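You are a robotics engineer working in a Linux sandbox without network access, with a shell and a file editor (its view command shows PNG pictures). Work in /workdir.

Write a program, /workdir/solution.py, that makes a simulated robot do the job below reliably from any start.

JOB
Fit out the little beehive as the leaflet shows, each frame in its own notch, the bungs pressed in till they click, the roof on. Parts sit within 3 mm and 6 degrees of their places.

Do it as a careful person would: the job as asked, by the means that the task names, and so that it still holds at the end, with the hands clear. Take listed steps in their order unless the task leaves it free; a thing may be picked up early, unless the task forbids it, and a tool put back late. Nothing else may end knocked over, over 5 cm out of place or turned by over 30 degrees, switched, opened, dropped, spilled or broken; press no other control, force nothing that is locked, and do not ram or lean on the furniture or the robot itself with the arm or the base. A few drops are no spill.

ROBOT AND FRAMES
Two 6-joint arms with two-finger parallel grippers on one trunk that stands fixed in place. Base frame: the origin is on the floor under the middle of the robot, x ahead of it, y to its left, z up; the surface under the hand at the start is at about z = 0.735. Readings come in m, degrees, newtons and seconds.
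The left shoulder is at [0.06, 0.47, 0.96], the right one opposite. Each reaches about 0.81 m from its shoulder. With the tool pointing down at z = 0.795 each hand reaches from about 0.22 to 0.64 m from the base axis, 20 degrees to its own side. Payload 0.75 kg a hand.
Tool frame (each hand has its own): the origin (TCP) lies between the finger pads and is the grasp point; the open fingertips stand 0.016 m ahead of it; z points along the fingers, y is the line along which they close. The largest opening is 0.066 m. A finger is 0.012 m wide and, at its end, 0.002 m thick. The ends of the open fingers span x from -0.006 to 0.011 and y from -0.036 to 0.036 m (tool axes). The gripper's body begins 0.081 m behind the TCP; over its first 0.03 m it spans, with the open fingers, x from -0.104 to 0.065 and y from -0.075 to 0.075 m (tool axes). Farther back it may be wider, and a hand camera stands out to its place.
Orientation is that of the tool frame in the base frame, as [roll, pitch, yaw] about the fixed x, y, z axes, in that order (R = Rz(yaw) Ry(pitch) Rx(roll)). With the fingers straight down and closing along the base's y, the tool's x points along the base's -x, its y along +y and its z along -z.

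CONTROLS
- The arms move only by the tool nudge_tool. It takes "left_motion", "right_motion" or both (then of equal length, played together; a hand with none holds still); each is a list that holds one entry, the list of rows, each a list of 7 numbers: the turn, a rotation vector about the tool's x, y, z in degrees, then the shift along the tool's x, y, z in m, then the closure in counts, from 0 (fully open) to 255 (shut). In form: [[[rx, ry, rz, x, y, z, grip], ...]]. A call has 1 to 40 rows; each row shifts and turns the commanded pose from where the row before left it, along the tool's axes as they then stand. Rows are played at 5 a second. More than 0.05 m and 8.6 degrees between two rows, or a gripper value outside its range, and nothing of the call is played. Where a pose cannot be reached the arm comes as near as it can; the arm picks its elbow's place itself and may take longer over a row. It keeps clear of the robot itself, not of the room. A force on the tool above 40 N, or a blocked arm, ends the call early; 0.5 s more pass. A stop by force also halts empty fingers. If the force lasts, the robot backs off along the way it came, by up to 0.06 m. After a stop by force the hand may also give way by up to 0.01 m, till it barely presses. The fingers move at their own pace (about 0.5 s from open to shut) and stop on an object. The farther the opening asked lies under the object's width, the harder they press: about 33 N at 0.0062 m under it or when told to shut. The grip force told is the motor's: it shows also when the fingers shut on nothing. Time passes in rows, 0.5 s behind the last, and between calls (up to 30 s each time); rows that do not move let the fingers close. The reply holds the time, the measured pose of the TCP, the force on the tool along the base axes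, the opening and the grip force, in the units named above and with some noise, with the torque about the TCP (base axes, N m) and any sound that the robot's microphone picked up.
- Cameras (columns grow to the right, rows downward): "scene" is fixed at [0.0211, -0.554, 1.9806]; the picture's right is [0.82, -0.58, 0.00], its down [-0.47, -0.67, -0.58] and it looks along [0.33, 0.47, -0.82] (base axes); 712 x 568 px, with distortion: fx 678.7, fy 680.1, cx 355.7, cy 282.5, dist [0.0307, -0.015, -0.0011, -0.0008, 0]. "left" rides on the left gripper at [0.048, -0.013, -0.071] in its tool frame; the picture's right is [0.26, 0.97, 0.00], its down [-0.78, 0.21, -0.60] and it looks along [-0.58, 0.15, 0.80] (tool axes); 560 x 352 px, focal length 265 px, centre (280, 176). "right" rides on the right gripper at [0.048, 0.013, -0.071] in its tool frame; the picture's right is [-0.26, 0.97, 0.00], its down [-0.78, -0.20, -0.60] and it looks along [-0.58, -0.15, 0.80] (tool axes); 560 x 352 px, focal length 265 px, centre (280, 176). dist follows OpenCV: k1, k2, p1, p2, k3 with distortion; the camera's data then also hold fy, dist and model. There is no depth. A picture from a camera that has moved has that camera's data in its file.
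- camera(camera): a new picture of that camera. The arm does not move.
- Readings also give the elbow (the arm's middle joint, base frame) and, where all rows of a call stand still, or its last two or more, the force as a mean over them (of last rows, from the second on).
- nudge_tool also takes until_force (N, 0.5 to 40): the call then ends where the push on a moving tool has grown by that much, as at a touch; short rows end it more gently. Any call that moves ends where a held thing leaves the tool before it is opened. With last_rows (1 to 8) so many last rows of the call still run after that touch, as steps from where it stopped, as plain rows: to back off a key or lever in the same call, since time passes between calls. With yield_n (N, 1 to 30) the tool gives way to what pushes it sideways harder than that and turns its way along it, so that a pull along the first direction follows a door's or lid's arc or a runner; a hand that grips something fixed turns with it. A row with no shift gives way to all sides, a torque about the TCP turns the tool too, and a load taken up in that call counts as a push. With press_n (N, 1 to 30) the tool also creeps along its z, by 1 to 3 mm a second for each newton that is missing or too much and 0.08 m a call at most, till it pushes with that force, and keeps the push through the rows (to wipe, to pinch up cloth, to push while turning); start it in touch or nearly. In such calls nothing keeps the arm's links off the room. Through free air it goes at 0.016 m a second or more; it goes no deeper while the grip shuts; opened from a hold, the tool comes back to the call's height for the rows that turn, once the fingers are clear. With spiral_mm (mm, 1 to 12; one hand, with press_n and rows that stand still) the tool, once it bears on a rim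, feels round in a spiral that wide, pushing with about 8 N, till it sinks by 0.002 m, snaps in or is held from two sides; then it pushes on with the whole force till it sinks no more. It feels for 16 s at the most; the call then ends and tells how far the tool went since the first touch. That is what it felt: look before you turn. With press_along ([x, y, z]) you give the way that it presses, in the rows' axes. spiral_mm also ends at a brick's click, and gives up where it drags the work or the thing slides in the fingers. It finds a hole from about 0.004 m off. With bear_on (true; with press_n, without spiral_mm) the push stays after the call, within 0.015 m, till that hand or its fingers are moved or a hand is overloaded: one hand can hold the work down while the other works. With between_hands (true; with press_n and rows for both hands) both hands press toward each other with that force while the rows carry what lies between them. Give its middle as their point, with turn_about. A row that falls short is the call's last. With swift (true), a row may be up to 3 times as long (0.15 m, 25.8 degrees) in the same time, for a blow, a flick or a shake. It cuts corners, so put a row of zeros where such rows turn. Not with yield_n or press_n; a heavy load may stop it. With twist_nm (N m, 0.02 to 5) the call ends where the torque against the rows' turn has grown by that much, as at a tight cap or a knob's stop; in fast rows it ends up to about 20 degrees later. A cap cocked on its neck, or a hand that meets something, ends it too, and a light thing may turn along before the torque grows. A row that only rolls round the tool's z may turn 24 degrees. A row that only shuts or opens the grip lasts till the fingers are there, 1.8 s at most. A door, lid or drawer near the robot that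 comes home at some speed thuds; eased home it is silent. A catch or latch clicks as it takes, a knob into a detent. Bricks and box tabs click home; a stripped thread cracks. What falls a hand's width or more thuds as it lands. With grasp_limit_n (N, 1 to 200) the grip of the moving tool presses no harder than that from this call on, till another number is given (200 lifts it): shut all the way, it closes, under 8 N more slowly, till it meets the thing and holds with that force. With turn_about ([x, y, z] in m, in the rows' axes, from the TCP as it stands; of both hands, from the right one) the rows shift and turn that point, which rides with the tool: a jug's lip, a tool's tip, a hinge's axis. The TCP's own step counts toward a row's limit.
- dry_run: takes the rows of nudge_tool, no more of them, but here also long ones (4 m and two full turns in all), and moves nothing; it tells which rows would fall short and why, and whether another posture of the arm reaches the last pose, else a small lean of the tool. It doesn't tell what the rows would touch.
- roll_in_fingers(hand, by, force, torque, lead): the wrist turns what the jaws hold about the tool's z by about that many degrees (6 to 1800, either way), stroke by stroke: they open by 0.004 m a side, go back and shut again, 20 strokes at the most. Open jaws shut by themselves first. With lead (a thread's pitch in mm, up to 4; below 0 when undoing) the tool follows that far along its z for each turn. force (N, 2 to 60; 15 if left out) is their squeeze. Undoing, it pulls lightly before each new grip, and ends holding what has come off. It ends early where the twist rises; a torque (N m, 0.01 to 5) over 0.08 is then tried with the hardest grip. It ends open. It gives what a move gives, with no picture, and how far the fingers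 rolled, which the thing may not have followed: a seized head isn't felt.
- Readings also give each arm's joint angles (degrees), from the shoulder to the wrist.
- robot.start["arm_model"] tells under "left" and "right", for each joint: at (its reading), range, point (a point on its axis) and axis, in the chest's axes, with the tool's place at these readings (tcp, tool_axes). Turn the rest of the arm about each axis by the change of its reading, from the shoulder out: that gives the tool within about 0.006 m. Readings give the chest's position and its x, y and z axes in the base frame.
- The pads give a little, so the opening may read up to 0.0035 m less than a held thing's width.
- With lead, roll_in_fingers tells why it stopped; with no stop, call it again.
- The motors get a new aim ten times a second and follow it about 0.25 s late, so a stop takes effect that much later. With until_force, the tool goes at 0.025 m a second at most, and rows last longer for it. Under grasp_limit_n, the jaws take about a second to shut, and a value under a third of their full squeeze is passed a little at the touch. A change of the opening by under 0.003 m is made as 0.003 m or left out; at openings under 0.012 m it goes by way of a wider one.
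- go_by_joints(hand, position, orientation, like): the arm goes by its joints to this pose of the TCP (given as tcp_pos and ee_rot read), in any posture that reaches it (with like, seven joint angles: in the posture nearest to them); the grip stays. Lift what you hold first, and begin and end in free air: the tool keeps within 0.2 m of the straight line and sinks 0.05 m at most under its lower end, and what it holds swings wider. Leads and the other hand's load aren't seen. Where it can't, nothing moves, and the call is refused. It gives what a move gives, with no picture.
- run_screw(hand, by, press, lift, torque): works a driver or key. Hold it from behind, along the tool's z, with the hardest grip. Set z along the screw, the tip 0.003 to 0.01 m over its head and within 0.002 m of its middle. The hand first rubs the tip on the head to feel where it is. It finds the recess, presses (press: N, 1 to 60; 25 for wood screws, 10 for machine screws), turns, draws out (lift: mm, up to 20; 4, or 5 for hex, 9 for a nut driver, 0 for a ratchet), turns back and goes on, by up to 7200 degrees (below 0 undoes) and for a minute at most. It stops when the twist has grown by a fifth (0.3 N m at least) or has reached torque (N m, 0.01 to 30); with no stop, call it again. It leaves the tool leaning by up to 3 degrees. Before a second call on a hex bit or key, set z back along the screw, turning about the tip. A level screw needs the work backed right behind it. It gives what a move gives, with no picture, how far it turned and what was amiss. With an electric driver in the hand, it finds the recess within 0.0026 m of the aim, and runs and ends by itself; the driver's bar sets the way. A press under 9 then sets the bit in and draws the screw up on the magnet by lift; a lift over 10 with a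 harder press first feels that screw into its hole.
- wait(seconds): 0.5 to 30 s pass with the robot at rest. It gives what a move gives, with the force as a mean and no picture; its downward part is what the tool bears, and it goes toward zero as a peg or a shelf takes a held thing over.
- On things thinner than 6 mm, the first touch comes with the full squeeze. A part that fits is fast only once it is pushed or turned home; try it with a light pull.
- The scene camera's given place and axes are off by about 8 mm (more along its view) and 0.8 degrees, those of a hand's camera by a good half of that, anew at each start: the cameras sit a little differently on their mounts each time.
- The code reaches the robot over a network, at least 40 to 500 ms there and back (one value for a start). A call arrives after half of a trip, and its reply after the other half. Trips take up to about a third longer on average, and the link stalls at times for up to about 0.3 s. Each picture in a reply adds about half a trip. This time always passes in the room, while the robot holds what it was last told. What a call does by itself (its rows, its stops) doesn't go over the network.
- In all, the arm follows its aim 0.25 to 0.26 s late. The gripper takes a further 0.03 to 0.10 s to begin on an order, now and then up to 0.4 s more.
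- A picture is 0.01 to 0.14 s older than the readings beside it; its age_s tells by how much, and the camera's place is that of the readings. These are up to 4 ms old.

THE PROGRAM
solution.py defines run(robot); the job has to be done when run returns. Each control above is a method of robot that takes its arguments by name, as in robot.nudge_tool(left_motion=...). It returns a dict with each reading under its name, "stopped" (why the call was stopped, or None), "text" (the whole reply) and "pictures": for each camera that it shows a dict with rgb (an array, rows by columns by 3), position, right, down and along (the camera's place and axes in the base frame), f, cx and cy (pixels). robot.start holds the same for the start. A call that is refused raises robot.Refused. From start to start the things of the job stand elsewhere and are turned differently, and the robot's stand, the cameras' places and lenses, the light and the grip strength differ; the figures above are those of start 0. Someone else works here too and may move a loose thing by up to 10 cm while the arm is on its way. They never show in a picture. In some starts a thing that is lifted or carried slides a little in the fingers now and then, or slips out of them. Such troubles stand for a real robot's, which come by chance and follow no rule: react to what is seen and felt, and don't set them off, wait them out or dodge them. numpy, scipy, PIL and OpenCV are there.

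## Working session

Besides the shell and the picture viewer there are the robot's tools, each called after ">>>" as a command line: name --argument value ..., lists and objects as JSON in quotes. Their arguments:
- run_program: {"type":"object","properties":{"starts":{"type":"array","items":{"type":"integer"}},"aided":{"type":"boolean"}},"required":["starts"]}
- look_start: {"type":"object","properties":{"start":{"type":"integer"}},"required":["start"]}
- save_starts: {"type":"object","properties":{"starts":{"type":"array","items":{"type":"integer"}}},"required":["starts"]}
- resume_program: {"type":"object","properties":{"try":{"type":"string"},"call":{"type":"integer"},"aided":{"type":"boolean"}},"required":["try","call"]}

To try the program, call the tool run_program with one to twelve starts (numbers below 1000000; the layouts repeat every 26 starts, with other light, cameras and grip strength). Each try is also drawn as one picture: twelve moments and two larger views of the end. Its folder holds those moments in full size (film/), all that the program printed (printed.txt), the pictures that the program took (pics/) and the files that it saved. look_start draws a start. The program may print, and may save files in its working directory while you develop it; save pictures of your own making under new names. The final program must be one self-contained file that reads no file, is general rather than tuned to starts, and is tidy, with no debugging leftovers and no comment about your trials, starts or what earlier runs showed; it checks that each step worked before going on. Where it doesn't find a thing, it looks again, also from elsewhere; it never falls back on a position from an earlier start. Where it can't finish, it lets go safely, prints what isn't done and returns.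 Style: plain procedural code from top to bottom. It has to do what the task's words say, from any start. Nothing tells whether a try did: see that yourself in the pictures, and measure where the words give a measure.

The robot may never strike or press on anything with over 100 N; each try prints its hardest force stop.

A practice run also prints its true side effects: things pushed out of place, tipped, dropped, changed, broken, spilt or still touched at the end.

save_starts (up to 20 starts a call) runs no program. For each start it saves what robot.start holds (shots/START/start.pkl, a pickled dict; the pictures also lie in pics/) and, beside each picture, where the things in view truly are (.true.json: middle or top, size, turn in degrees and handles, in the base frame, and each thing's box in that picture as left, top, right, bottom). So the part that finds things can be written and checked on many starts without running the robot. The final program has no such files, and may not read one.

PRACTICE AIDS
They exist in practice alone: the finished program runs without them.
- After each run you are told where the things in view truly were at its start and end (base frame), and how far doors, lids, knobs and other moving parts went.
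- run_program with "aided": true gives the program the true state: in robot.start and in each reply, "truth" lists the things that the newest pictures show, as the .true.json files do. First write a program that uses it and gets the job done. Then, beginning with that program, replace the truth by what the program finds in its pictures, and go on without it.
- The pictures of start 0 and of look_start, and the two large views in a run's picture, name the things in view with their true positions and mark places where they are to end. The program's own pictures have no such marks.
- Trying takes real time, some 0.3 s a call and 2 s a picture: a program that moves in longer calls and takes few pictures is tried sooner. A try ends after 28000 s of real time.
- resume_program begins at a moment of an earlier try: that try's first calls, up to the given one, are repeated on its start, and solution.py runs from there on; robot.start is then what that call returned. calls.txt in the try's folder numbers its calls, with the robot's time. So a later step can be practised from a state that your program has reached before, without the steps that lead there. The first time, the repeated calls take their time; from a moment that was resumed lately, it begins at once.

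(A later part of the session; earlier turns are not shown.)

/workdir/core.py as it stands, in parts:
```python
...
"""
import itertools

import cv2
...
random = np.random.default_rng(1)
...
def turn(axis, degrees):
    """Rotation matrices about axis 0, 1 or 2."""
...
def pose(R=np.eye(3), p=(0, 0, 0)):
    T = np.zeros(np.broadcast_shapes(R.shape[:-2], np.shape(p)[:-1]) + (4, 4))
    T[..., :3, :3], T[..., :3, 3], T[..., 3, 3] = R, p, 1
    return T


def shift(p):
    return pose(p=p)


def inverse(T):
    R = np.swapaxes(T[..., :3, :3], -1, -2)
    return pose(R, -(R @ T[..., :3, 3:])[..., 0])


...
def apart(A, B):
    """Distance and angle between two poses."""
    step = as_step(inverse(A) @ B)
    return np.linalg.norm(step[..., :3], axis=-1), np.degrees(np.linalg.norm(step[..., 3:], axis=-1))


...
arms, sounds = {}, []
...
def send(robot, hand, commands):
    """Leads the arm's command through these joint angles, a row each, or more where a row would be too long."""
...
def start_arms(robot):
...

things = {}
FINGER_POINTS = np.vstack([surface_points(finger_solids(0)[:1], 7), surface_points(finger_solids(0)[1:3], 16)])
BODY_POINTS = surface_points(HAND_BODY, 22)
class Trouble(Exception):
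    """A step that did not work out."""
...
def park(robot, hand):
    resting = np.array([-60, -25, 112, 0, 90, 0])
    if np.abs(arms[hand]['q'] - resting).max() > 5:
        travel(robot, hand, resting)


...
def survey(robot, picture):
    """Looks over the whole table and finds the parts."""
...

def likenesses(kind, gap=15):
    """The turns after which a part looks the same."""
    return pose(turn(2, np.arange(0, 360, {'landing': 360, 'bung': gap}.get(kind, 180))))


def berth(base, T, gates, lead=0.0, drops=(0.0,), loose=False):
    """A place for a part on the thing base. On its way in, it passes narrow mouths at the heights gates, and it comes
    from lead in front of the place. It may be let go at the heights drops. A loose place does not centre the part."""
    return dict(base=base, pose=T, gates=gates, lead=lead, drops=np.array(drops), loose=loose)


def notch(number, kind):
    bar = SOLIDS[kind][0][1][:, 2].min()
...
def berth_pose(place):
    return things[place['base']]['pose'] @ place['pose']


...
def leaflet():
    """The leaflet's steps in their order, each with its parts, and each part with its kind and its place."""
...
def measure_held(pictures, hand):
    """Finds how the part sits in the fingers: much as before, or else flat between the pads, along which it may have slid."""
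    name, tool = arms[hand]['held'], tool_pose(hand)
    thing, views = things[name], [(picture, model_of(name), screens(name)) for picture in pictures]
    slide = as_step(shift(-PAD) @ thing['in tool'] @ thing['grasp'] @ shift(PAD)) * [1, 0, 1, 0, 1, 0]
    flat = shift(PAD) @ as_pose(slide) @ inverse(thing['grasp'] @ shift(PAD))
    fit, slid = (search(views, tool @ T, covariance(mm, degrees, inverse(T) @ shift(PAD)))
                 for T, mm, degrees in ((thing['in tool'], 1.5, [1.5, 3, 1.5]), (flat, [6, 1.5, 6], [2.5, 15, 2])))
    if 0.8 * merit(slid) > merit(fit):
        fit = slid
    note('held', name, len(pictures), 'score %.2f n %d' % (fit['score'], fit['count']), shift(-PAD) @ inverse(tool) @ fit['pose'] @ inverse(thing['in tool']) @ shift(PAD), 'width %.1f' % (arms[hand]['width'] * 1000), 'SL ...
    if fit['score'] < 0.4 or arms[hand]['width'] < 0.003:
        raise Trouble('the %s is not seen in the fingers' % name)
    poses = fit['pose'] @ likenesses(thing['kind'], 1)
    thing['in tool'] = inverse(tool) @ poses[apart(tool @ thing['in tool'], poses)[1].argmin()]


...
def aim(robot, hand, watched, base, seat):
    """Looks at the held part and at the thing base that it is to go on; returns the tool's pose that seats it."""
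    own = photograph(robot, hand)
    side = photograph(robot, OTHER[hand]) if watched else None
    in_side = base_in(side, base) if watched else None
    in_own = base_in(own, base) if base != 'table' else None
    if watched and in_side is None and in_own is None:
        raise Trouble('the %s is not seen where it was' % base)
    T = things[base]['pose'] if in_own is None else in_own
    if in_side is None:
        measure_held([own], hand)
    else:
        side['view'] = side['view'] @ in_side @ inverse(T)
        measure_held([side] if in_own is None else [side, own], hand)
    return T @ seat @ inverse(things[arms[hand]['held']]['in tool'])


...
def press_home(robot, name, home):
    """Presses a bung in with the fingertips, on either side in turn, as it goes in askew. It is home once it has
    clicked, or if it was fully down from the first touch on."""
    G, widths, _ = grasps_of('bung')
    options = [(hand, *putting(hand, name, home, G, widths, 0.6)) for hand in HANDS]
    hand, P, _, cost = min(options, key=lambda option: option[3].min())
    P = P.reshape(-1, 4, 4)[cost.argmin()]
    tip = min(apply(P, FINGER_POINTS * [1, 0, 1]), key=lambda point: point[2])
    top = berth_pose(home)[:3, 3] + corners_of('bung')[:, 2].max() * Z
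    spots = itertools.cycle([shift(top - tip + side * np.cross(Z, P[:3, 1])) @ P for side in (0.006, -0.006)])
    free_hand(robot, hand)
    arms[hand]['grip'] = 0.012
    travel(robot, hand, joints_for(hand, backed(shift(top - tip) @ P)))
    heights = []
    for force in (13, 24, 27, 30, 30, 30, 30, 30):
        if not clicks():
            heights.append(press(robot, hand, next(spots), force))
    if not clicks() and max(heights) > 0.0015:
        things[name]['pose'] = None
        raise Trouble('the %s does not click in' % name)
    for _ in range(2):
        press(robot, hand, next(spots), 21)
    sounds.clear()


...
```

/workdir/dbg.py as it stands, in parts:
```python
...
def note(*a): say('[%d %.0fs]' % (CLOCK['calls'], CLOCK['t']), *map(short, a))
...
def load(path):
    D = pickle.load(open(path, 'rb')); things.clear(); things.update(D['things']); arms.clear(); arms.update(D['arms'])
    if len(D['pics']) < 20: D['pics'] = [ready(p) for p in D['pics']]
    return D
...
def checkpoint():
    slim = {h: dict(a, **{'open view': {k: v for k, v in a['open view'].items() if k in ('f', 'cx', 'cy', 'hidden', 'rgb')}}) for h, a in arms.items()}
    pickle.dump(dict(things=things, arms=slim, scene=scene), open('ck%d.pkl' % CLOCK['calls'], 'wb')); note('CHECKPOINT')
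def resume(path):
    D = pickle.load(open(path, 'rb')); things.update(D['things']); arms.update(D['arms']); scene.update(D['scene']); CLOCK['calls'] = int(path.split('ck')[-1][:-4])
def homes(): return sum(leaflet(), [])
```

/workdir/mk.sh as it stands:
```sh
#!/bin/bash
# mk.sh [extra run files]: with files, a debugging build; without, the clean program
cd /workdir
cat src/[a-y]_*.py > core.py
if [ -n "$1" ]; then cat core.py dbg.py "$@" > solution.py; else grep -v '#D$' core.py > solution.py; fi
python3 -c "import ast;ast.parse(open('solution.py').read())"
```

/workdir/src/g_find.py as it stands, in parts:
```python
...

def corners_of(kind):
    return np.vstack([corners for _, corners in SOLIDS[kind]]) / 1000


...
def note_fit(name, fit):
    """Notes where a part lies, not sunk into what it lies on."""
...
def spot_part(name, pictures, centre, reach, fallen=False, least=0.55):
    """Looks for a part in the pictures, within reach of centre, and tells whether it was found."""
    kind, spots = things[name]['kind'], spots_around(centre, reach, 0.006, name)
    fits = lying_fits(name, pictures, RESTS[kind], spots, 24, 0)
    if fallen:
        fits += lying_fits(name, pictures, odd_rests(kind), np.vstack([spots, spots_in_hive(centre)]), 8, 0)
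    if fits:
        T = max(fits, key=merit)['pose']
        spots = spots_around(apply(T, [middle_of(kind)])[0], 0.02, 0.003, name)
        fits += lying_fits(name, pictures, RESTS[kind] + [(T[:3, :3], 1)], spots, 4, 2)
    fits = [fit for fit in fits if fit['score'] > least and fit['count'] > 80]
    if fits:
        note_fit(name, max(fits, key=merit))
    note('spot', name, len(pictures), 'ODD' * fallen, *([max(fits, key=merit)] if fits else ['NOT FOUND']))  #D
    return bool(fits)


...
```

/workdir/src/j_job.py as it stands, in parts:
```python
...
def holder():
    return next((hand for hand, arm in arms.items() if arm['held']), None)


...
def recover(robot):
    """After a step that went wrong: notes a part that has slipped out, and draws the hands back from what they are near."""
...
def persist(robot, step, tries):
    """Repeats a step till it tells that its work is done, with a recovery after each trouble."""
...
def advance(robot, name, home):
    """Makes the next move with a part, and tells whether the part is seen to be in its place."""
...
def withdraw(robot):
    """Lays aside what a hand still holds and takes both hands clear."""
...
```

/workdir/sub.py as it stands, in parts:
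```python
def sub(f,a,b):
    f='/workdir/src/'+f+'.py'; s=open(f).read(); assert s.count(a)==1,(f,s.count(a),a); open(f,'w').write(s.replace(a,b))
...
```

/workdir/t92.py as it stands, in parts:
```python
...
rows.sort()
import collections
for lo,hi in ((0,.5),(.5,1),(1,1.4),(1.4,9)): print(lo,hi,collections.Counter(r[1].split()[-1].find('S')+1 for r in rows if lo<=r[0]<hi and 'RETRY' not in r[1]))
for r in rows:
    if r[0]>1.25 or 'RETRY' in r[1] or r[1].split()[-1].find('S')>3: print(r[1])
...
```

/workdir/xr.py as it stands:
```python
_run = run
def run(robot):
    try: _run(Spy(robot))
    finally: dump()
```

```bash
cd /workdir; grep -n "PLAN roof" runs/04[67]*/notes.txt | cut -c6-150; awk '/PLAN roof/{f=1} f' runs/047_start105/notes.txt | grep -v -E "\] (base|watch) " | cut -c1-190 | head -60
```

```text
046_start100/notes.txt:481:[1002 1815s] PLAN roof right 4.049 (1, 0) [ 630.1 -294.9  796.  -179.6  -55.    89.8] True
046_start101/notes.txt:438:[965 1963s] PLAN roof right 2.831 (1, 0) [ 608.1 -378.2  798.6 -179.5  -40.    89.1] True
046_start102/notes.txt:415:[899 1799s] PLAN roof right 3.87 (1, 0) [ 611.3 -355.4  796.1  179.9  -54.7   89.4] True
046_start103/notes.txt:417:[896 1895s] PLAN roof right 5.763 (1, 0) [ 672.1 -308.5  794.6  179.6  -59.8   -2.6] True
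046_start104/notes.txt:435:[954 1762s] PLAN roof right 7.968 (1, 0) [ 622.1 -208.9  801.1 -180.   -24.8   90.3] False
046_start104/notes.txt:449:[983 1827s] PLAN roof left 3.346 (1, 0) [285.1  56.7 791.1 179.9 -30.1  88.9] True
046_start106/notes.txt:399:[864 1537s] PLAN roof right 3.047 (1, 0) [ 601.6 -323.6  796.9 -179.4  -50.    88.6] True
046_start109/notes.txt:393:[845 1532s] PLAN roof right 4.221 (1, 0) [ 600.5 -373.5  796.  -179.3  -54.9   88.6] True
046_start110/notes.txt:446:[974 1680s] PLAN roof right 8.962 (0.6, 10) [ 671.8 -375.2  801.3  177.5   -3.4  -88.4] False
046_start110/notes.txt:566:[1273 2005s] PLAN roof right 4.219 (1, 0) [ 290.  -110.9  785.5 -179.9  -60.1   91.9] True
046_start112/notes.txt:405:[864 1436s] PLAN roof right 3.965 (1, 0) [ 640.  -322.8  795.9 -179.4  -55.1   89. ] True
046_start116/notes.txt:447:[983 1974s] PLAN roof right 3.909 (1, 0) [ 637.2 -350.5  795.9 -179.1  -55.    83.8] True
046_start121/notes.txt:390:[838 1613s] PLAN roof right 4.651 (1, 0) [ 609.  -316.2  795.9 -179.7  -54.9   89.8] True
046_start88/notes.txt:414:[900 1554s] PLAN roof right 4.608 (1, 0) [ 625.3 -287.   795.8 -179.5  -54.9   90.1] True
047_start105/notes.txt:447:[968 1881s] PLAN roof right 10.28 (0.6, 0) [ 628.9 -275.1  794.9 -179.3  -59.9    1.6] True
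047_start107/notes.txt:449:[961 1796s] PLAN roof right 5.85 (1, 0) [ 710.7 -379.9  794.9  179.3  -60.1   -5.3] True
047_start108/notes.txt:432:[915 1547s] PLAN roof right 4.146 (1, 0) [ 626.6 -302.8  795.9 -179.4  -55.    89.1] True
047_start111/notes.txt:457:[1000 1703s] PLAN roof right 5.867 (1, 0) [ 691.2 -364.1  798.6  179.9  -40.2   10.3] True
047_start113/notes.txt:410:[861 1518s] PLAN roof right 3.538 (1, 0) [ 635.7 -298.8  795.5  179.9  -55.1   90.8] True
047_start115/notes.txt:406:[871 1546s] PLAN roof right 4.058 (1, 0) [ 622.1 -302.1  795.9 -179.4  -54.9   88.9] True
047_start117/notes.txt:453:[960 2071s] PLAN roof right 2.736 (1, 0) [ 601.4 -375.4  799.2 -179.6  -40.3   89.9] True
047_start118/notes.txt:413:[863 1856s] PLAN roof right 7.429 (1, 0) [ 606.  -242.6  796.7  180.   -65.    90.6] True
047_start122/notes.txt:408:[874 1542s] PLAN roof right 5.948 (1, 0) [ 644.5 -366.   794.2 -177.1  -57.6   -6.1] True
047_start123/notes.txt:402:[862 1642s] PLAN roof right 9.686 (1, 0) [ 640.1 -359.6  800.9  179.7  -25.   -76.6] False
047_start123/notes.txt:415:[892 1720s] PLAN roof left 3.527 (1, 0) [280.  161.1 786.6 179.8 -55.1 -91.1] True
047_start124/notes.txt:438:[937 1680s] PLAN roof right 3.093 (1, 0) [ 613.1 -331.5  797.4 -179.9  -45.    90.5] True
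047_start125/notes.txt:433:[914 1689s] PLAN roof right 8.262 (1, 0) [ 603.4 -281.3  795.1 -179.2  -59.9   89. ] True
[968 1881s] PLAN roof right 10.28 (0.6, 0) [ 628.9 -275.1  794.9 -179.3  -59.9    1.6] True
[971 1894s] before roof score 0.55 n 314 strain 0.7 at [ 677.5 -272.4  743.7   -0.2   -0.4   92.1] [ 0.5 -0.8 -0.8 -0.4 -0.1 -0.1] opening 0.038
   lower 0.6 -1.2 -14.5 r0.3 o0 f2 | 1.3 -0.1 -9.3 r0.4 o0 f3 | 0.7 0.2 -5.3 r1.1 o0 f3 | 0.3 -0.9 -2.4 r1.4 o0 f4 | 0.5 -0.5 -0.7 r1.5 o0 f3 (5)
[977 1902s] closed 0.0155 0.016
[979 1904s] held roof 1 score 0.57 n 314 [-1.1 -0.   0.9 -0.7 -0.8  0.6] width 15.5 
[986 1949s] held roof 1 score 0.70 n 482 [-1.1 -0.2  1.4  1.7 -3.  -1.1] width 15.5 
   lower 1.5 1.3 -15.0 r0.7 o0 f-1 | 0.9 1.0 -10.9 r0.7 o0 f1 | 0.0 0.5 -5.0 r0.8 o0 f0 | -0.6 -0.0 -5.6 r0.6 o2 f0 | -0.9 -0.4 -5.7 r0.4 o4 f1 | 0.7 0.4 1.5 r0.7 o0 f-1 (6)
[994 1957s] held roof 1 score 0.72 n 475 [-1.1  0.3  0.7  0.2 -2.6 -0.3] width 15.5 
[994 1957s] gate 0.033 end 0.025 heights 12.4 28.4 [ 0.4  2.6 20.5  3.2 -0.3  0.1]
   lower 0.2 1.3 -18.6 r3.2 o0 f-1 | 0.8 1.2 -13.0 r3.3 o0 f-1 | -0.2 -0.3 -7.4 r1.3 o11 f2 | 0.1 0.3 -3.5 r1.1 o9 f1 | 0.5 0.7 -2.4 r1.2 o9 f3 | 0.5 0.8 -2.4 r1.2 o11 f3 | 0.3 0.7 -2.2 r1.1
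[1008 1968s] held roof 1 score 0.73 n 489 [ 0.5  0.2  0.1 -0.4  0.3  0.4] width 15.5 
[1008 1968s] gate 0.009 end 0.0018 heights 3.4 5.5 [-1.1  0.   4.4  0.2 -0.4  0.2]
[1009 1972s] lift short 24.01
[1010 1973s] STOP stopped in row 1 (right hand): the force on the tool passed its limit at 40 N (the readings are from after the stop); the commanded pose is now the measured one []
[1010 1973s] TROUBLE the right arm was stopped while lifting
[1012 1976s] lift short 9.071
[1021 2014s] held roof 1 score 0.74 n 487 [-0.6 -0.4  0.9  0.4 -2.3 -0. ] width 15.5 
   lower 1.6 0.4 -11.8 r0.8 o0 f0 | 1.4 0.5 -6.5 r1.1 o0 f1 | -0.2 0.2 -6.0 r0.6 o1 f0 | 0.1 0.3 -3.6 r0.7 o0 f0 | -0.1 0.3 -2.5 r0.6 o1 f1 | -0.3 0.3 -0.8 r0.6 o1 f0 | 0.4 0.6 3.8 r0.8 o0 f
[1030 2022s] held roof 1 score 0.75 n 518 [ 0.2 -0.4  0.9  0.1 -0.3  0.4] width 15.5 
[1030 2022s] gate 0.033 end 0.025 heights 15.5 22.4 [ 0.6  0.5 18.9  0.9 -1.  -0.4]
   lower 0.1 0.2 -17.1 r1.4 o0 f-0 | 0.6 0.1 -12.8 r1.6 o0 f-0 | 0.8 -0.5 -3.0 r1.0 o0 f-1 | 0.6 -0.4 -2.7 r0.9 o2 f-0 | 0.9 -0.7 -2.2 r0.8 o3 f1 | 0.4 -0.9 -1.8 r0.6 o5 f0 | 0.1 -0.8 -1.0 r
[1041 2031s] held roof 1 score 0.80 n 502 [ 1.3  0.8 -0.  -0.8  0.2 -0. ] width 15.5 
[1041 2031s] gate 0.009 end 0.0018 heights 1.4 2.8 [-1.2 -1.   2.1 -0.   0.5 -0.3]
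[1041 2031s] centre [-1.2  -1.05 -0.  ]
[1042 2033s] centre [-1.07 -0.86 -0.  ]
[1043 2034s] centre [-1.07 -0.86 -0.  ]
[1044 2034s] centre [ 0.35  0.08 -0.  ]
[1044 2034s] seated roof drop 0.0018 attempt 0
[1051 2062s] hive 2 score 0.70 n 230 [-0.1 -0.9 -0.2 -0.   0.  -0.5]
[1051 2062s] confirm roof score 0.58 n 618 strain 0.1 at [ 558.9   65.3  855.    -0.1    0.1 -179. ]
[1051 2062s] MISS roof [0.19 0.54 1.15] 0.2021
[1051 2062s] MISS roof [0.19 0.54 1.15] 0.2021
[1051 2062s] CHECKPOINT
```

```bash
cd /workdir; cat src/j_job.py | sed -n 55,160p; grep -n "'last'\|last=" src/*.py | cut -c1-200; cat sub.py
```

```text
    for hand in sorted(HANDS, key=lambda hand: hand == holder()):
        arm, name = arms[hand], arms[hand]['held']
        if name:
            T = tool_pose(hand) @ things[name]['in tool']
            things[name].update(pose=T, last=T[:3, 3])
            if arm['width'] < 0.003:
                print('The %s slipped out of the fingers.' % name)
                things[name]['pose'] = arm['held'] = None
        for _ in range(7):
            if clearance(hand, arm['q'][None])[0] > 0.012:
                break
            if joint_room(joints_for(hand, shift(0.02 * Z) @ tool_pose(hand))) > 0:
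                lift(robot, hand, 0.02)
            else:
                follow(robot, hand, eased(arm['q'], raised(hand, arm['q'], 0.02), hand), True)


def persist(robot, step, tries):
    """Repeats a step till it tells that its work is done, with a recovery after each trouble."""
    troubled = False
    for _ in range(tries):
        try:
            if troubled:
                recover(robot)
            troubled = False
            if step():
                return True
        except (Trouble, ValueError, robot.Refused) as trouble:
            print('Trying again: %s.' % trouble)
            note('TROUBLE', trouble)  #D
            troubled = True
    return False


def advance(robot, name, home):
    """Makes the next move with a part, and tells whether the part is seen to be in its place."""
    planned = None
    if not holder():
        confirm(robot, name)
        if things[name]['on hive'] and not is_home(name, home):
            confirm(robot, name)
        if is_home(name, home):
            if things[name]['kind'] == 'bung':
                press_home(robot, name, home)
            return True
        move = plan_move(name, home)
        planned = move['place']
        take(robot, name, **move)
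    set_down(robot, holder(), planned, home)
    return False


def get_ready(robot):
    for hand in HANDS:
        park(robot, hand)
    picture = find_hive(robot)
    for hand in HANDS:
        calibrate_arm(robot, hand)
        park(robot, hand)
    for name, kind, _ in sum(leaflet(), []):
        put_thing(name, kind, None)
    survey(robot, picture)
    return True


def withdraw(robot):
    """Lays aside what a hand still holds and takes both hands clear."""
    if holder():
        recover(robot)
    if holder():
        lay_aside(robot, holder())
    for hand in HANDS:
        park(robot, hand)
    return True


def do_step(robot, parts, left):
    """Fits the parts of one step; one that gives too much trouble waits till the others are out of its way."""
    for name, _, home in 3 * parts:
        if name in left and not holder():
            if persist(robot, lambda: advance(robot, name, home), 10):
                left.remove(name)
                checkpoint()  #D
            else:
                persist(robot, lambda: withdraw(robot), 3)
    return not any(name in left for name, _, _ in parts)


def run(robot):
    start_arms(robot)
    left = [name for name, _, _ in sum(leaflet(), [])]
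    if persist(robot, lambda: get_ready(robot), 3):
        checkpoint()  #D
        for parts in leaflet():
            if not do_step(robot, parts, left):
                break
    persist(robot, lambda: withdraw(robot), 3)
    print('Not done: %s.' % ', '.join(left) if left else 'The hive is fitted out.')
src/g_find.py:134:    things[name].update(pose=shift(-sunk * Z) @ fit['pose'], doubt=fit['doubt'], last=fit['pose'][:3, 3], searches=0)
src/g_find.py:260:    centre, pictures = things[name].get('last', things['hive']['pose'][:3, 3]), []
src/g_find.py:281:        if 'last' in thing and not thing['on hive'] and np.linalg.norm(thing['pose'][:3, 3] - eye_of(picture)) < 0.4:
src/i_move.py:218:    thing.update(pose=P @ thing['in tool'], last=(P @ thing['in tool'])[:3, 3], doubt=covariance([2, 2, 5], 3))
src/j_job.py:59:            things[name].update(pose=T, last=T[:3, 3])
def sub(f,a,b):
    f='/workdir/src/'+f+'.py'; s=open(f).read(); assert s.count(a)==1,(f,s.count(a),a); open(f,'w').write(s.replace(a,b))
A,B,C,D,E,F,G,H,I,J='a_geo b_models c_vision d_arm e_space f_look g_find h_plan i_move j_job'.split()
```

```bash
cd /workdir; ./mk.sh xr.py; cp v/solution_048.py solution.py; cat > t94.py <<'EOF'
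import sys
exec(open('core.py').read()); exec(open('dbg.py').read())
D=load(sys.argv[1]+'/log.pkl')
for e in D['log']:
    if int(sys.argv[2])<=e['call']<=int(sys.argv[3]):
        h=list(e['k'])[0].split('_')[0]; r=e['r']; q=np.delete(r[h+'_joint angles'],2)
        print(e['call'],len(e['k'][h+'_motion'][0]),'q0',e['before'][h][0],'cmd0',e['before'][h][1][[1,2,4]],'->q',q[[1,2,4]],'tcp',np.array(r[h+'_tcp_pos'])*1000,'F',r[h+'_wrist_force'])
EOF
python t94.py runs/047_start105 1003 1014; grep -h "lift short" runs/04[67]*/notes.txt | awk '{print int($NF)}' | sort -n | uniq -c | tr '\n' ';'; grep "lift short" runs/04[67]*/notes.txt | awk '$NF>9' | cut -c6-80
```

```text
1003 1 q0 [32.89 60.05 42.34 64.55 54.87 93.55] cmd0 [59.57 42.57 54.77] ->q [60.1 42.6 54.8] tcp [550.4  22.6 899.1] F [6.3, 2.6, 2.7]
1004 1 q0 [32.87 59.99 42.64 64.67 54.84 93.22] cmd0 [59.67 42.74 54.59] ->q [60.1 42.6 54.8] tcp [550.4  22.5 899.1] F [-6.4, -5.7, 2.8]
1005 1 q0 [32.86 59.98 42.67 64.69 54.85 93.16] cmd0 [59.87 42.79 54.33] ->q [60.1 42.6 54.7] tcp [550.6  22.6 898.9] F [-15.9, -14.2, 5.3]
1006 1 q0 [32.87 60.01 42.66 64.69 54.78 93.15] cmd0 [60.08 42.84 54.06] ->q [60.2 42.5 54.7] tcp [551.2  23.  898.1] F [-10.9, -10.9, 5.9]
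1009 9 q0 [32.84 60.17 42.52 64.93 54.65 92.85] cmd0 [60.26 42.93 53.82] ->q [60.3 39.  56.7] tcp [552.2  24.  912.5] F [13.2, 8.3, -14.0]
1010 1 q0 [32.92 60.28 39.03 61.8  56.7  98.63] cmd0 [53.93 38.86 56.63] ->q [60.3 38.8 56.8] tcp [552.9  23.5 914.1] F [3.9, 1.8, -0.1]
1012 5 q0 [32.83 60.27 38.82 61.81 56.86 98.22] cmd0 [58.12 38.43 56.71] ->q [60.2 36.3 58.3] tcp [553.8  23.3 925.3] F [-0.8, 0.0, -7.7]
1013 1 q0 [ 32.86  60.19  36.34  59.48  58.32 101.92] cmd0 [55.34 35.99 58.13] ->q [59.1 36.5 58.3] tcp [553.4  24.8 939.5] F [21.3, 11.8, -5.1]
1014 5 q0 [ 32.89  59.08  36.49  60.29  58.3  101.1 ] cmd0 [54.41 36.61 57.89] ->q [59.  32.1 60.3] tcp [555.4  25.6 964.6] F [16.2, 9.8, -2.6]
      5 4;      2 5;      1 6;      1 7;      2 9;      1 10;      1 15;      2 24;046_start100/notes.txt:[538 1053s] lift short 10.27
046_start100/notes.txt:[542 1058s] lift short 24.42
046_start100/notes.txt:[543 1059s] lift short 15.23
046_start100/notes.txt:[544 1060s] lift short 9.861
047_start105/notes.txt:[1009 1972s] lift short 24.01
047_start105/notes.txt:[1012 1976s] lift short 9.071
```

```bash
cd /workdir; cat > /tmp/e1.py <<'EOF'
from sub import *
sub(G,"doubt=fit['doubt'], last=fit['pose'][:3, 3], searches=0)","doubt=fit['doubt'], last=fit['pose'], searches=0)")
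sub(G,"centre, pictures = things[name].get('last', things['hive']['pose'][:3, 3]), []","centre, pictures = things[name].get('last', things['hive']['pose'])[:3, 3], []")
sub(I,"last=(P @ thing['in tool'])[:3, 3], doubt","last=P @ thing['in tool'], doubt")
sub(J,"update(pose=T, last=T[:3, 3])","update(pose=T, last=T)")
sub(G,"""    if fits:
        note_fit(name, max(fits, key=merit))
""","""    if fits:
        fit = max(fits, key=merit)
        note_fit(name, dict(fit, pose=likest(kind, fit['pose'], things[name].get('last', fit['pose']))))
""")
sub(H,'''def likenesses(kind, gap=15):
    """The turns after which a part looks the same."""
    return pose(turn(2, np.arange(0, 360, {'landing': 360, 'bung': gap}.get(kind, 180))))


''','')
sub(G,'''def corners_of(kind):''','''def likenesses(kind, gap=15):
    """The turns after which a part looks the same."""
    return pose(turn(2, np.arange(0, 360, {'landing': 360, 'bung': gap}.get(kind, 180))))


def likest(kind, T, other):
    """Of the poses in which a part looks as it does at T, the one that is turned most like the other."""
    poses = T @ likenesses(kind, 1)
    return poses[apart(other, poses)[1].argmin()]


def corners_of(kind):''')
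sub(I,"""    poses = fit['pose'] @ likenesses(thing['kind'], 1)
    thing['in tool'] = inverse(tool) @ poses[apart(tool @ thing['in tool'], poses)[1].argmin()]
""","""    thing['in tool'] = likest(thing['kind'], inverse(tool) @ fit['pose'], thing['in tool'])
""")
EOF
python /tmp/e1.py 2>&1 || (cp /tmp/e1.py . && python e1.py); grep -n "def missing" -A5 src/g_find.py; sed -n 1,20p src/j_job.py; grep -n "def spot_part" -A20 src/g_find.py; grep -n "def confirm" -A30 src/g_find.py
```

```text
249:def missing():
250-    """The parts whose place is not known, the largest first."""
251-    order = ('roof', 'feeder', 'crown', *FRAMES, 'excluder', 'landing', 'block', 'bung')
252-    return [name for kind in order for name, thing in things.items() if thing['kind'] == kind and thing['pose'] is None]
253-
254-
# ---------------------------------------------------------------- the job

def is_home(name, home):
    """Whether a part sits in its place; for a bung, whether it stands in its hole. No part can sink below its seat."""
    kind = things[name]['kind']
    offsets = inverse(berth_pose(home)) @ things[name]['pose'] @ likenesses(kind, 1)
    miss = apply(offsets[0], [middle_of(kind)])[0] - middle_of(kind)
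    aside, angle = np.hypot(*miss[:2]), apart(np.eye(4), offsets)[1].min()
    if np.linalg.norm(miss) < 0.02: note('MISS', name, miss * 1000, angle)  #D
    if kind == 'bung':
        return aside < 0.004 and abs(miss[2]) < 0.01 and angle < 17
    allowed = 0.0025 if kind in ('crown', 'roof') else 0.003
    return np.hypot(aside, 0.85 * max(miss[2], 0)) < allowed and miss[2] > -0.007 and angle < 5


def holder():
    return next((hand for hand, arm in arms.items() if arm['held']), None)


def handiest(hand, places):
165:def spot_part(name, pictures, centre, reach, fallen=False, least=0.55):
166-    """Looks for a part in the pictures, within reach of centre, and tells whether it was found."""
167-    kind, spots = things[name]['kind'], spots_around(centre, reach, 0.006, name)
168-    fits = lying_fits(name, pictures, RESTS[kind], spots, 24, 0)
169-    if fallen:
170-        fits += lying_fits(name, pictures, odd_rests(kind), np.vstack([spots, spots_in_hive(centre)]), 8, 0)
171-    if fits:
172-        T = max(fits, key=merit)['pose']
173-        spots = spots_around(apply(T, [middle_of(kind)])[0], 0.02, 0.003, name)
174-        fits += lying_fits(name, pictures, RESTS[kind] + [(T[:3, :3], 1)], spots, 4, 2)
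175-    fits = [fit for fit in fits if fit['score'] > least and fit['count'] > 80]
176-    if fits:
177-        fit = max(fits, key=merit)
178-        note_fit(name, dict(fit, pose=likest(kind, fit['pose'], things[name].get('last', fit['pose']))))
179-    note('spot', name, len(pictures), 'ODD' * fallen, *([max(fits, key=merit)] if fits else ['NOT FOUND']))  #D
180-    return bool(fits)
181-
182-
183-def spot_held_frames(robot, pictures):
184-    """Finds the frames and the excluder that stand in the holders of the parts board, and tells them apart by their
185-    colours in the hands' pictures. Even in glare, the brood frame's bar is the darkest."""
323:def confirm(robot, name):
324-    """Makes sure of a part's place, and of those of its neighbours."""
325-    thing = things[name]
326-    if thing['pose'] is not None:
327-        points = [apply(things[one]['pose'], model_of(one)['points'] + 4 * model_of(one)['outward'])
328-                  for one in [name] + ['hive'] * thing['on hive']]
329-        points = np.vstack([some[::len(some) // 60 + 1] for some in points])
330-        for picture in look_over(robot, points, [], 1, (0.17, 0.26)):
331-            if thing['on hive']:
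332-                follow_hive(picture)
333-            fit = sight(picture, name)
334-            note('confirm', name, fit)  #D
335-            if fit['score'] > 0.45 and fit['strain'] < 30:
336-                note_fit(name, fit)
337-                notice_changes(picture)
338-            else:
339-                thing['pose'] = None
340-    for other in missing():
341-        searches = things[other].get('searches', 0)
342-        if searches < (3 if other == name else 1) and not look_for(robot, other):
343-            things[other]['searches'] = searches + 1
344-    if thing['pose'] is None:
345-        raise Trouble('the %s was not found' % name)
346-
347-
```

```bash
cd /workdir; cat > e1.py <<'EOF'
from sub import *
sub(E,"things = {}\n","things, done = {}, set()\n")
sub(G,'''    """The parts whose place is not known, the largest first."""''','''    """The parts yet to be fitted whose place is not known, the largest first."""''')
sub(G,"""    return [name for kind in order for name, thing in things.items() if thing['kind'] == kind and thing['pose'] is None]
""","""    return [name for kind in order for name, thing in things.items()
            if thing['kind'] == kind and thing['pose'] is None and name not in done]
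""")
sub(I,"""        raise Trouble('the %s is not seen where it was' % base)""","""        done.discard(base)
        raise Trouble('the %s is not seen where it was' % base)""")
sub(I,"""        things[name]['pose'] = None
        raise Trouble('the %s does not click in' % name)""","""        things[name].update(pose=None, pressed=True)
        raise Trouble('the %s does not click in' % name)""")
sub(J,'''    """Whether a part sits in its place; for a bung, whether it stands in its hole. No part can sink below its seat."""''',
'''    """Whether a part sits in its place, below which it cannot sink. A bung only has to stand in its hole, and it may be
    well askew as long as pressing has not been tried."""''')
sub(J,"""        return aside < 0.004 and abs(miss[2]) < 0.01 and angle < 17
""","""        return abs(miss[2]) < 0.01 and max(aside / 0.004, angle / 17) < (1 if things[name].get('pressed') else 1.8)
""")
s=open('src/j_job.py').read()
a=s.index('def persist'); b=s.index('def advance')
s=s[:a]+'''def persist(robot, work, tries):
    """Does a piece of work, taking it up again after each trouble, and tells whether it came to its end."""
    for number in range(tries):
        try:
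            if number:
                recover(robot)
            work(robot)
            return True
        except (Trouble, ValueError, robot.Refused) as trouble:
            print('Trying again: %s.' % trouble)
            note('TROUBLE', trouble)  #D
    return False


'''+s[b:]
s=s.replace("""    survey(robot, picture)
    return True
""","""    survey(robot, picture)
""").replace("""        park(robot, hand)
    return True
""","""        park(robot, hand)
""")
a=s.index('def do_step')
s=s[:a]+'''def parts_left():
    """The parts yet to be fitted, with their places, in the leaflet's order. Within a step, one that has given much
    trouble waits till the others are out of its way."""
    return [(name, home) for parts in leaflet() for name, _, home in sorted(parts, key=lambda part: efforts[part[0]] // 10)
            if name not in done]


def fit_out(robot):
    """Fits one part after the other. Much trouble with one casts doubt on the crown board, which lies loose; the bungs
    that are in go along with it."""
    while parts_left():
        for name, kind, home in sum(leaflet(), []):
            if kind == 'bung' and name in done:
                things[name]['pose'] = berth_pose(home) if home['base'] in done else None
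        name, home = parts_left()[0]
        efforts[name] += 1
        if efforts[name] > 30:
            return
        if efforts[name] % 10 == 0 or (holder() and arms[holder()]['held'] != name):
            done.discard('crown board')
            withdraw(robot)
        elif advance(robot, name, home):
            done.add(name)
            checkpoint()  #D


def run(robot):
    start_arms(robot)
    if persist(robot, get_ready, 3):
        checkpoint()  #D
        persist(robot, fit_out, 60)
    persist(robot, withdraw, 3)
    left = [name for name, _ in parts_left()]
    print('Not done: %s.' % ', '.join(left) if left else 'The hive is fitted out.')
'''
s=s.replace("""the job

def is_home""","""the job

efforts = collections.Counter()


def is_home""")
open('src/j_job.py','w').write(s)
sub(A,"import itertools\n","import collections\nimport itertools\n")
EOF
python e1.py; grep -n "\bdone\b" src/*.py | cut -c1-170
sed -i "s/pickle.dump(dict(things=things, arms=slim, scene=scene)/pickle.dump(dict(things=things, arms=slim, scene=scene, done=done)/; s/scene.update(D\['scene'\]);/scene.update(D['scene']); done.update(D.get('done', ()));/" dbg.py; ./mk.sh xr.py; cp -r src v/src_bak11
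```

```text
src/d_arm.py:133:    done = send(robot, hand, commands)
src/d_arm.py:134:    if done and not touching:
src/d_arm.py:139:    return done
src/e_space.py:3:things, done = {}, set()
src/g_find.py:253:            if thing['kind'] == kind and thing['pose'] is None and name not in done]
src/i_move.py:190:        done.discard(base)
src/j_job.py:134:            if name not in done]
src/j_job.py:142:            if kind == 'bung' and name in done:
src/j_job.py:143:                things[name]['pose'] = berth_pose(home) if home['base'] in done else None
src/j_job.py:149:            done.discard('crown board')
src/j_job.py:152:            done.add(name)
src/j_job.py:163:    print('Not done: %s.' % ', '.join(left) if left else 'The hive is fitted out.')
```

```bash
cd /workdir; python - <<'EOF'
from sub import *
sub(D,"""    done = send(robot, hand, commands)
    if done and not touching:""","""    free = send(robot, hand, commands)
    if free and not touching:""")
sub(D,"    return done\n","    return free\n")
EOF
cat > x16.py <<'EOF'
# harness: the first try at each hole is made some mm off, to get cocked bungs
_aim, OFF, DICE = aim, {}, np.random.default_rng()
def aim(robot, hand, watched, base, seat):
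    goal, name = _aim(robot, hand, watched, base, seat), arms[hand]['held']
    if base == 'crown board':
        if name not in OFF:
            OFF[name] = efforts[name], turn(2, DICE.uniform(0, 360)) @ X * DICE.uniform(0.0028, 0.0048)
            note('OFFSET', name, OFF[name][1] * 1000)
        if OFF[name][0] == efforts[name]:
            goal = shift(OFF[name][1]) @ goal
    return goal
EOF
./mk.sh x16.py xr.py
```

```text
(no output)
```

>>> run_program --starts '[149,154,155,156,157,158]' --aided true

```text
start 149: the program ran to its end; ended at 1815 s after 946 calls; force stops 0; side effects: none; picture: runs/051_start149/film.png
truly, at the start (base frame, m): mating hive box middle [0.526, 0.015, 0.802], turned -90.0 degrees; honey frame middle [0.633, 0.358, 0.785], turned -90.0 degrees; foundation frame middle [0.633, 0.202, 0.785], turned -90.0 degrees; brood frame middle [0.633, 0.41, 0.785], turned -90.0 degrees; foundation frame middle [0.633, 0.254, 0.785], turned -90.0 degrees; honey frame middle [0.633, 0.306, 0.785], turned -90.0 degrees; queen excluder middle [0.455, -0.17, 0.787], turned -90.0 degrees; frame feeder middle [0.455, -0.235, 0.786], turned -90.0 degrees; landing board middle [0.421, -0.33, 0.754], turned 165.0 degrees; entrance block middle [0.292, -0.131, 0.757], turned -61.0 degrees; crown board middle [0.418, 0.289, 0.759], turned 43.0 degrees; hive roof middle [0.646, -0.366, 0.773], turned -77.0 degrees; feed hole bung middle [0.496, -0.315, 0.755], turned -179.0 degrees; feed hole bung middle [0.333, -0.376, 0.746], turned 136.0 degrees
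truly, at the end (base frame, m): mating hive box middle [0.525, 0.017, 0.802], turned -90.0 degrees; landing board middle [0.449, 0.018, 0.766], turned -90.0 degrees; entrance block middle [0.48, 0.016, 0.788], turned 90.0 degrees; hive roof middle [0.555, 0.016, 0.884], turned -91.0 degrees
The hive is fitted out.

start 154: the program ran to its end; ended at 2041 s after 1026 calls; force stops 0; side effects: none; picture: runs/051_start154/film.png
truly, at the start (base frame, m): mating hive box middle [0.526, 0.015, 0.802], turned -90.0 degrees; honey frame middle [0.633, 0.358, 0.785], turned -90.0 degrees; foundation frame middle [0.633, 0.202, 0.785], turned -90.0 degrees; brood frame middle [0.633, 0.41, 0.785], turned -90.0 degrees; foundation frame middle [0.633, 0.254, 0.785], turned -90.0 degrees; honey frame middle [0.633, 0.306, 0.785], turned -90.0 degrees; queen excluder middle [0.455, -0.17, 0.787], turned -90.0 degrees; frame feeder middle [0.455, -0.235, 0.786], turned -90.0 degrees; landing board middle [0.408, -0.421, 0.754], turned -122.0 degrees; entrance block middle [0.5, -0.298, 0.766], turned 113.0 degrees; crown board middle [0.441, 0.403, 0.757], turned -103.0 degrees; hive roof middle [0.617, -0.331, 0.773], turned 90.0 degrees; feed hole bung middle [0.359, -0.135, 0.746], turned -57.0 degrees; feed hole bung middle [0.42, -0.285, 0.755], turned -117.0 degrees
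truly, at the end (base frame, m): mating hive box middle [0.526, 0.016, 0.802], turned -90.0 degrees; landing board middle [0.45, 0.017, 0.766], turned -89.0 degrees; entrance block middle [0.482, 0.016, 0.788], turned -90.0 degrees; hive roof middle [0.556, 0.016, 0.884], turned 90.0 degrees
Trying again: the left arm was stopped while lifting.
The frame 3 slipped out of the fingers.
Trying again: the left arm was stopped on its way.
The crown board slipped out of the fingers.
Trying again: the left arm was stopped on its way.
The crown board slipped out of the fingers.
The hive is fitted out.

start 155: the program ran to its end; ended at 1736 s after 947 calls; force stops 0; side effects: none; picture: runs/051_start155/film.png
truly, at the start (base frame, m): mating hive box middle [0.526, 0.015, 0.802], turned -90.0 degrees; honey frame middle [0.633, 0.358, 0.785], turned -90.0 degrees; foundation frame middle [0.633, 0.202, 0.785], turned -90.0 degrees; brood frame middle [0.633, 0.41, 0.785], turned -90.0 degrees; foundation frame middle [0.633, 0.254, 0.785], turned -90.0 degrees; honey frame middle [0.633, 0.306, 0.785], turned -90.0 degrees; queen excluder middle [0.455, -0.17, 0.787], turned -90.0 degrees; frame feeder middle [0.455, -0.235, 0.786], turned -90.0 degrees; landing board middle [0.311, -0.399, 0.745], turned 176.0 degrees; entrance block middle [0.474, -0.384, 0.766], turned 75.0 degrees; crown board middle [0.412, 0.368, 0.757], turned -78.0 degrees; hive roof middle [0.684, -0.295, 0.773], turned -2.0 degrees; feed hole bung middle [0.485, -0.3, 0.755], turned -90.0 degrees; feed hole bung middle [0.425, -0.3, 0.755], turned -90.0 degrees
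truly, at the end (base frame, m): mating hive box middle [0.526, 0.015, 0.802], turned -90.0 degrees; landing board middle [0.45, 0.015, 0.766], turned -89.0 degrees; entrance block middle [0.483, 0.016, 0.788], turned 91.0 degrees; hive roof middle [0.556, 0.015, 0.884], turned 91.0 degrees
Trying again: the left arm was stopped on its way.
The frame 1 slipped out of the fingers.
Trying again: the left arm was stopped while lifting.
The crown board slipped out of the fingers.
Trying again: the first bung is no longer there.
The hive is fitted out.

start 156: the program ran to its end; ended at 1860 s after 1083 calls; force stops 2, the hardest at 40 N; side effects: none; picture: runs/051_start156/film.png
truly, at the start (base frame, m): mating hive box middle [0.522, 0.114, 0.802], turned -90.0 degrees; honey frame middle [0.628, 0.458, 0.785], turned -90.0 degrees; foundation frame middle [0.628, 0.302, 0.785], turned -90.0 degrees; brood frame middle [0.628, 0.51, 0.785], turned -90.0 degrees; foundation frame middle [0.628, 0.354, 0.785], turned -90.0 degrees; honey frame middle [0.628, 0.406, 0.785], turned -90.0 degrees; queen excluder middle [0.451, -0.071, 0.787], turned -90.0 degrees; frame feeder middle [0.451, -0.136, 0.786], turned -90.0 degrees; landing board middle [0.383, -0.294, 0.754], turned -90.0 degrees; entrance block middle [0.443, -0.337, 0.747], turned -48.0 degrees; crown board middle [0.419, 0.438, 0.759], turned 44.0 degrees; hive roof middle [0.619, -0.182, 0.773], turned -90.0 degrees; feed hole bung middle [0.497, -0.242, 0.755], turned -135.0 degrees; feed hole bung middle [0.421, -0.201, 0.755], turned -90.0 degrees; hive parts board middle [0.541, 0.114, 0.745], turned -90.0 degrees
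truly, at the end (base frame, m): mating hive box middle [0.522, 0.115, 0.802], turned -90.0 degrees; landing board middle [0.446, 0.115, 0.766], turned -89.0 degrees; entrance block middle [0.478, 0.114, 0.788], turned -90.0 degrees; hive roof middle [0.552, 0.115, 0.884], turned 90.0 degrees
The hive is fitted out.

start 157: the program ran to its end; ended at 2210 s after 1133 calls; force stops 0; side effects: none; picture: runs/051_start157/film.png
truly, at the start (base frame, m): mating hive box middle [0.526, 0.065, 0.802], turned -90.0 degrees; honey frame middle [0.633, 0.408, 0.785], turned -90.0 degrees; foundation frame middle [0.633, 0.252, 0.785], turned -90.0 degrees; brood frame middle [0.633, 0.46, 0.785], turned -90.0 degrees; foundation frame middle [0.633, 0.304, 0.785], turned -90.0 degrees; honey frame middle [0.633, 0.356, 0.785], turned -90.0 degrees; queen excluder middle [0.455, -0.12, 0.787], turned -90.0 degrees; frame feeder middle [0.455, -0.185, 0.786], turned -90.0 degrees; landing board middle [0.42, -0.31, 0.754], turned -90.0 degrees; entrance block middle [0.49, -0.32, 0.766], turned -90.0 degrees; crown board middle [0.404, 0.314, 0.756], turned -15.0 degrees; hive roof middle [0.673, -0.271, 0.773], turned 2.0 degrees; feed hole bung middle [0.485, -0.25, 0.755], turned -90.0 degrees; feed hole bung middle [0.425, -0.25, 0.755], turned -90.0 degrees; hive parts board middle [0.545, 0.065, 0.745], turned -90.0 degrees
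truly, at the end (base frame, m): mating hive box middle [0.527, 0.065, 0.802], turned -91.0 degrees; landing board middle [0.452, 0.065, 0.766], turned -91.0 degrees; entrance block middle [0.484, 0.065, 0.788], turned 89.0 degrees; hive roof middle [0.557, 0.065, 0.884], turned 90.0 degrees
Trying again: the second bung is no longer there.
The hive is fitted out.

start 158: the program ran to its end; ended at 1885 s after 922 calls; force stops 1, the hardest at 40 N; side effects: none; picture: runs/051_start158/film.png
truly, at the start (base frame, m): mating hive box middle [0.51, -0.003, 0.802], turned -91.0 degrees; honey frame middle [0.62, 0.339, 0.785], turned -91.0 degrees; foundation frame middle [0.618, 0.183, 0.785], turned -91.0 degrees; brood frame middle [0.621, 0.391, 0.785], turned -91.0 degrees; foundation frame middle [0.619, 0.235, 0.785], turned -91.0 degrees; honey frame middle [0.62, 0.287, 0.785], turned -91.0 degrees; queen excluder middle [0.437, -0.187, 0.787], turned -91.0 degrees; frame feeder middle [0.436, -0.252, 0.786], turned -91.0 degrees; landing board middle [0.335, -0.392, 0.751], turned -173.0 degrees; entrance block middle [0.47, -0.387, 0.766], turned -91.0 degrees; crown board middle [0.397, 0.309, 0.759], turned -50.0 degrees; hive roof middle [0.604, -0.301, 0.773], turned -91.0 degrees; feed hole bung middle [0.32, -0.117, 0.746], turned 165.0 degrees; feed hole bung middle [0.44, -0.322, 0.755], turned -113.0 degrees; hive parts board middle [0.529, -0.003, 0.745], turned -91.0 degrees
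truly, at the end (base frame, m): mating hive box middle [0.509, -0.001, 0.802], turned -91.0 degrees; landing board middle [0.433, 0.0, 0.766], turned -90.0 degrees; entrance block middle [0.466, -0.001, 0.788], turned 89.0 degrees; hive roof middle [0.537, -0.002, 0.884], turned -90.0 degrees
The hive is fitted out.
```

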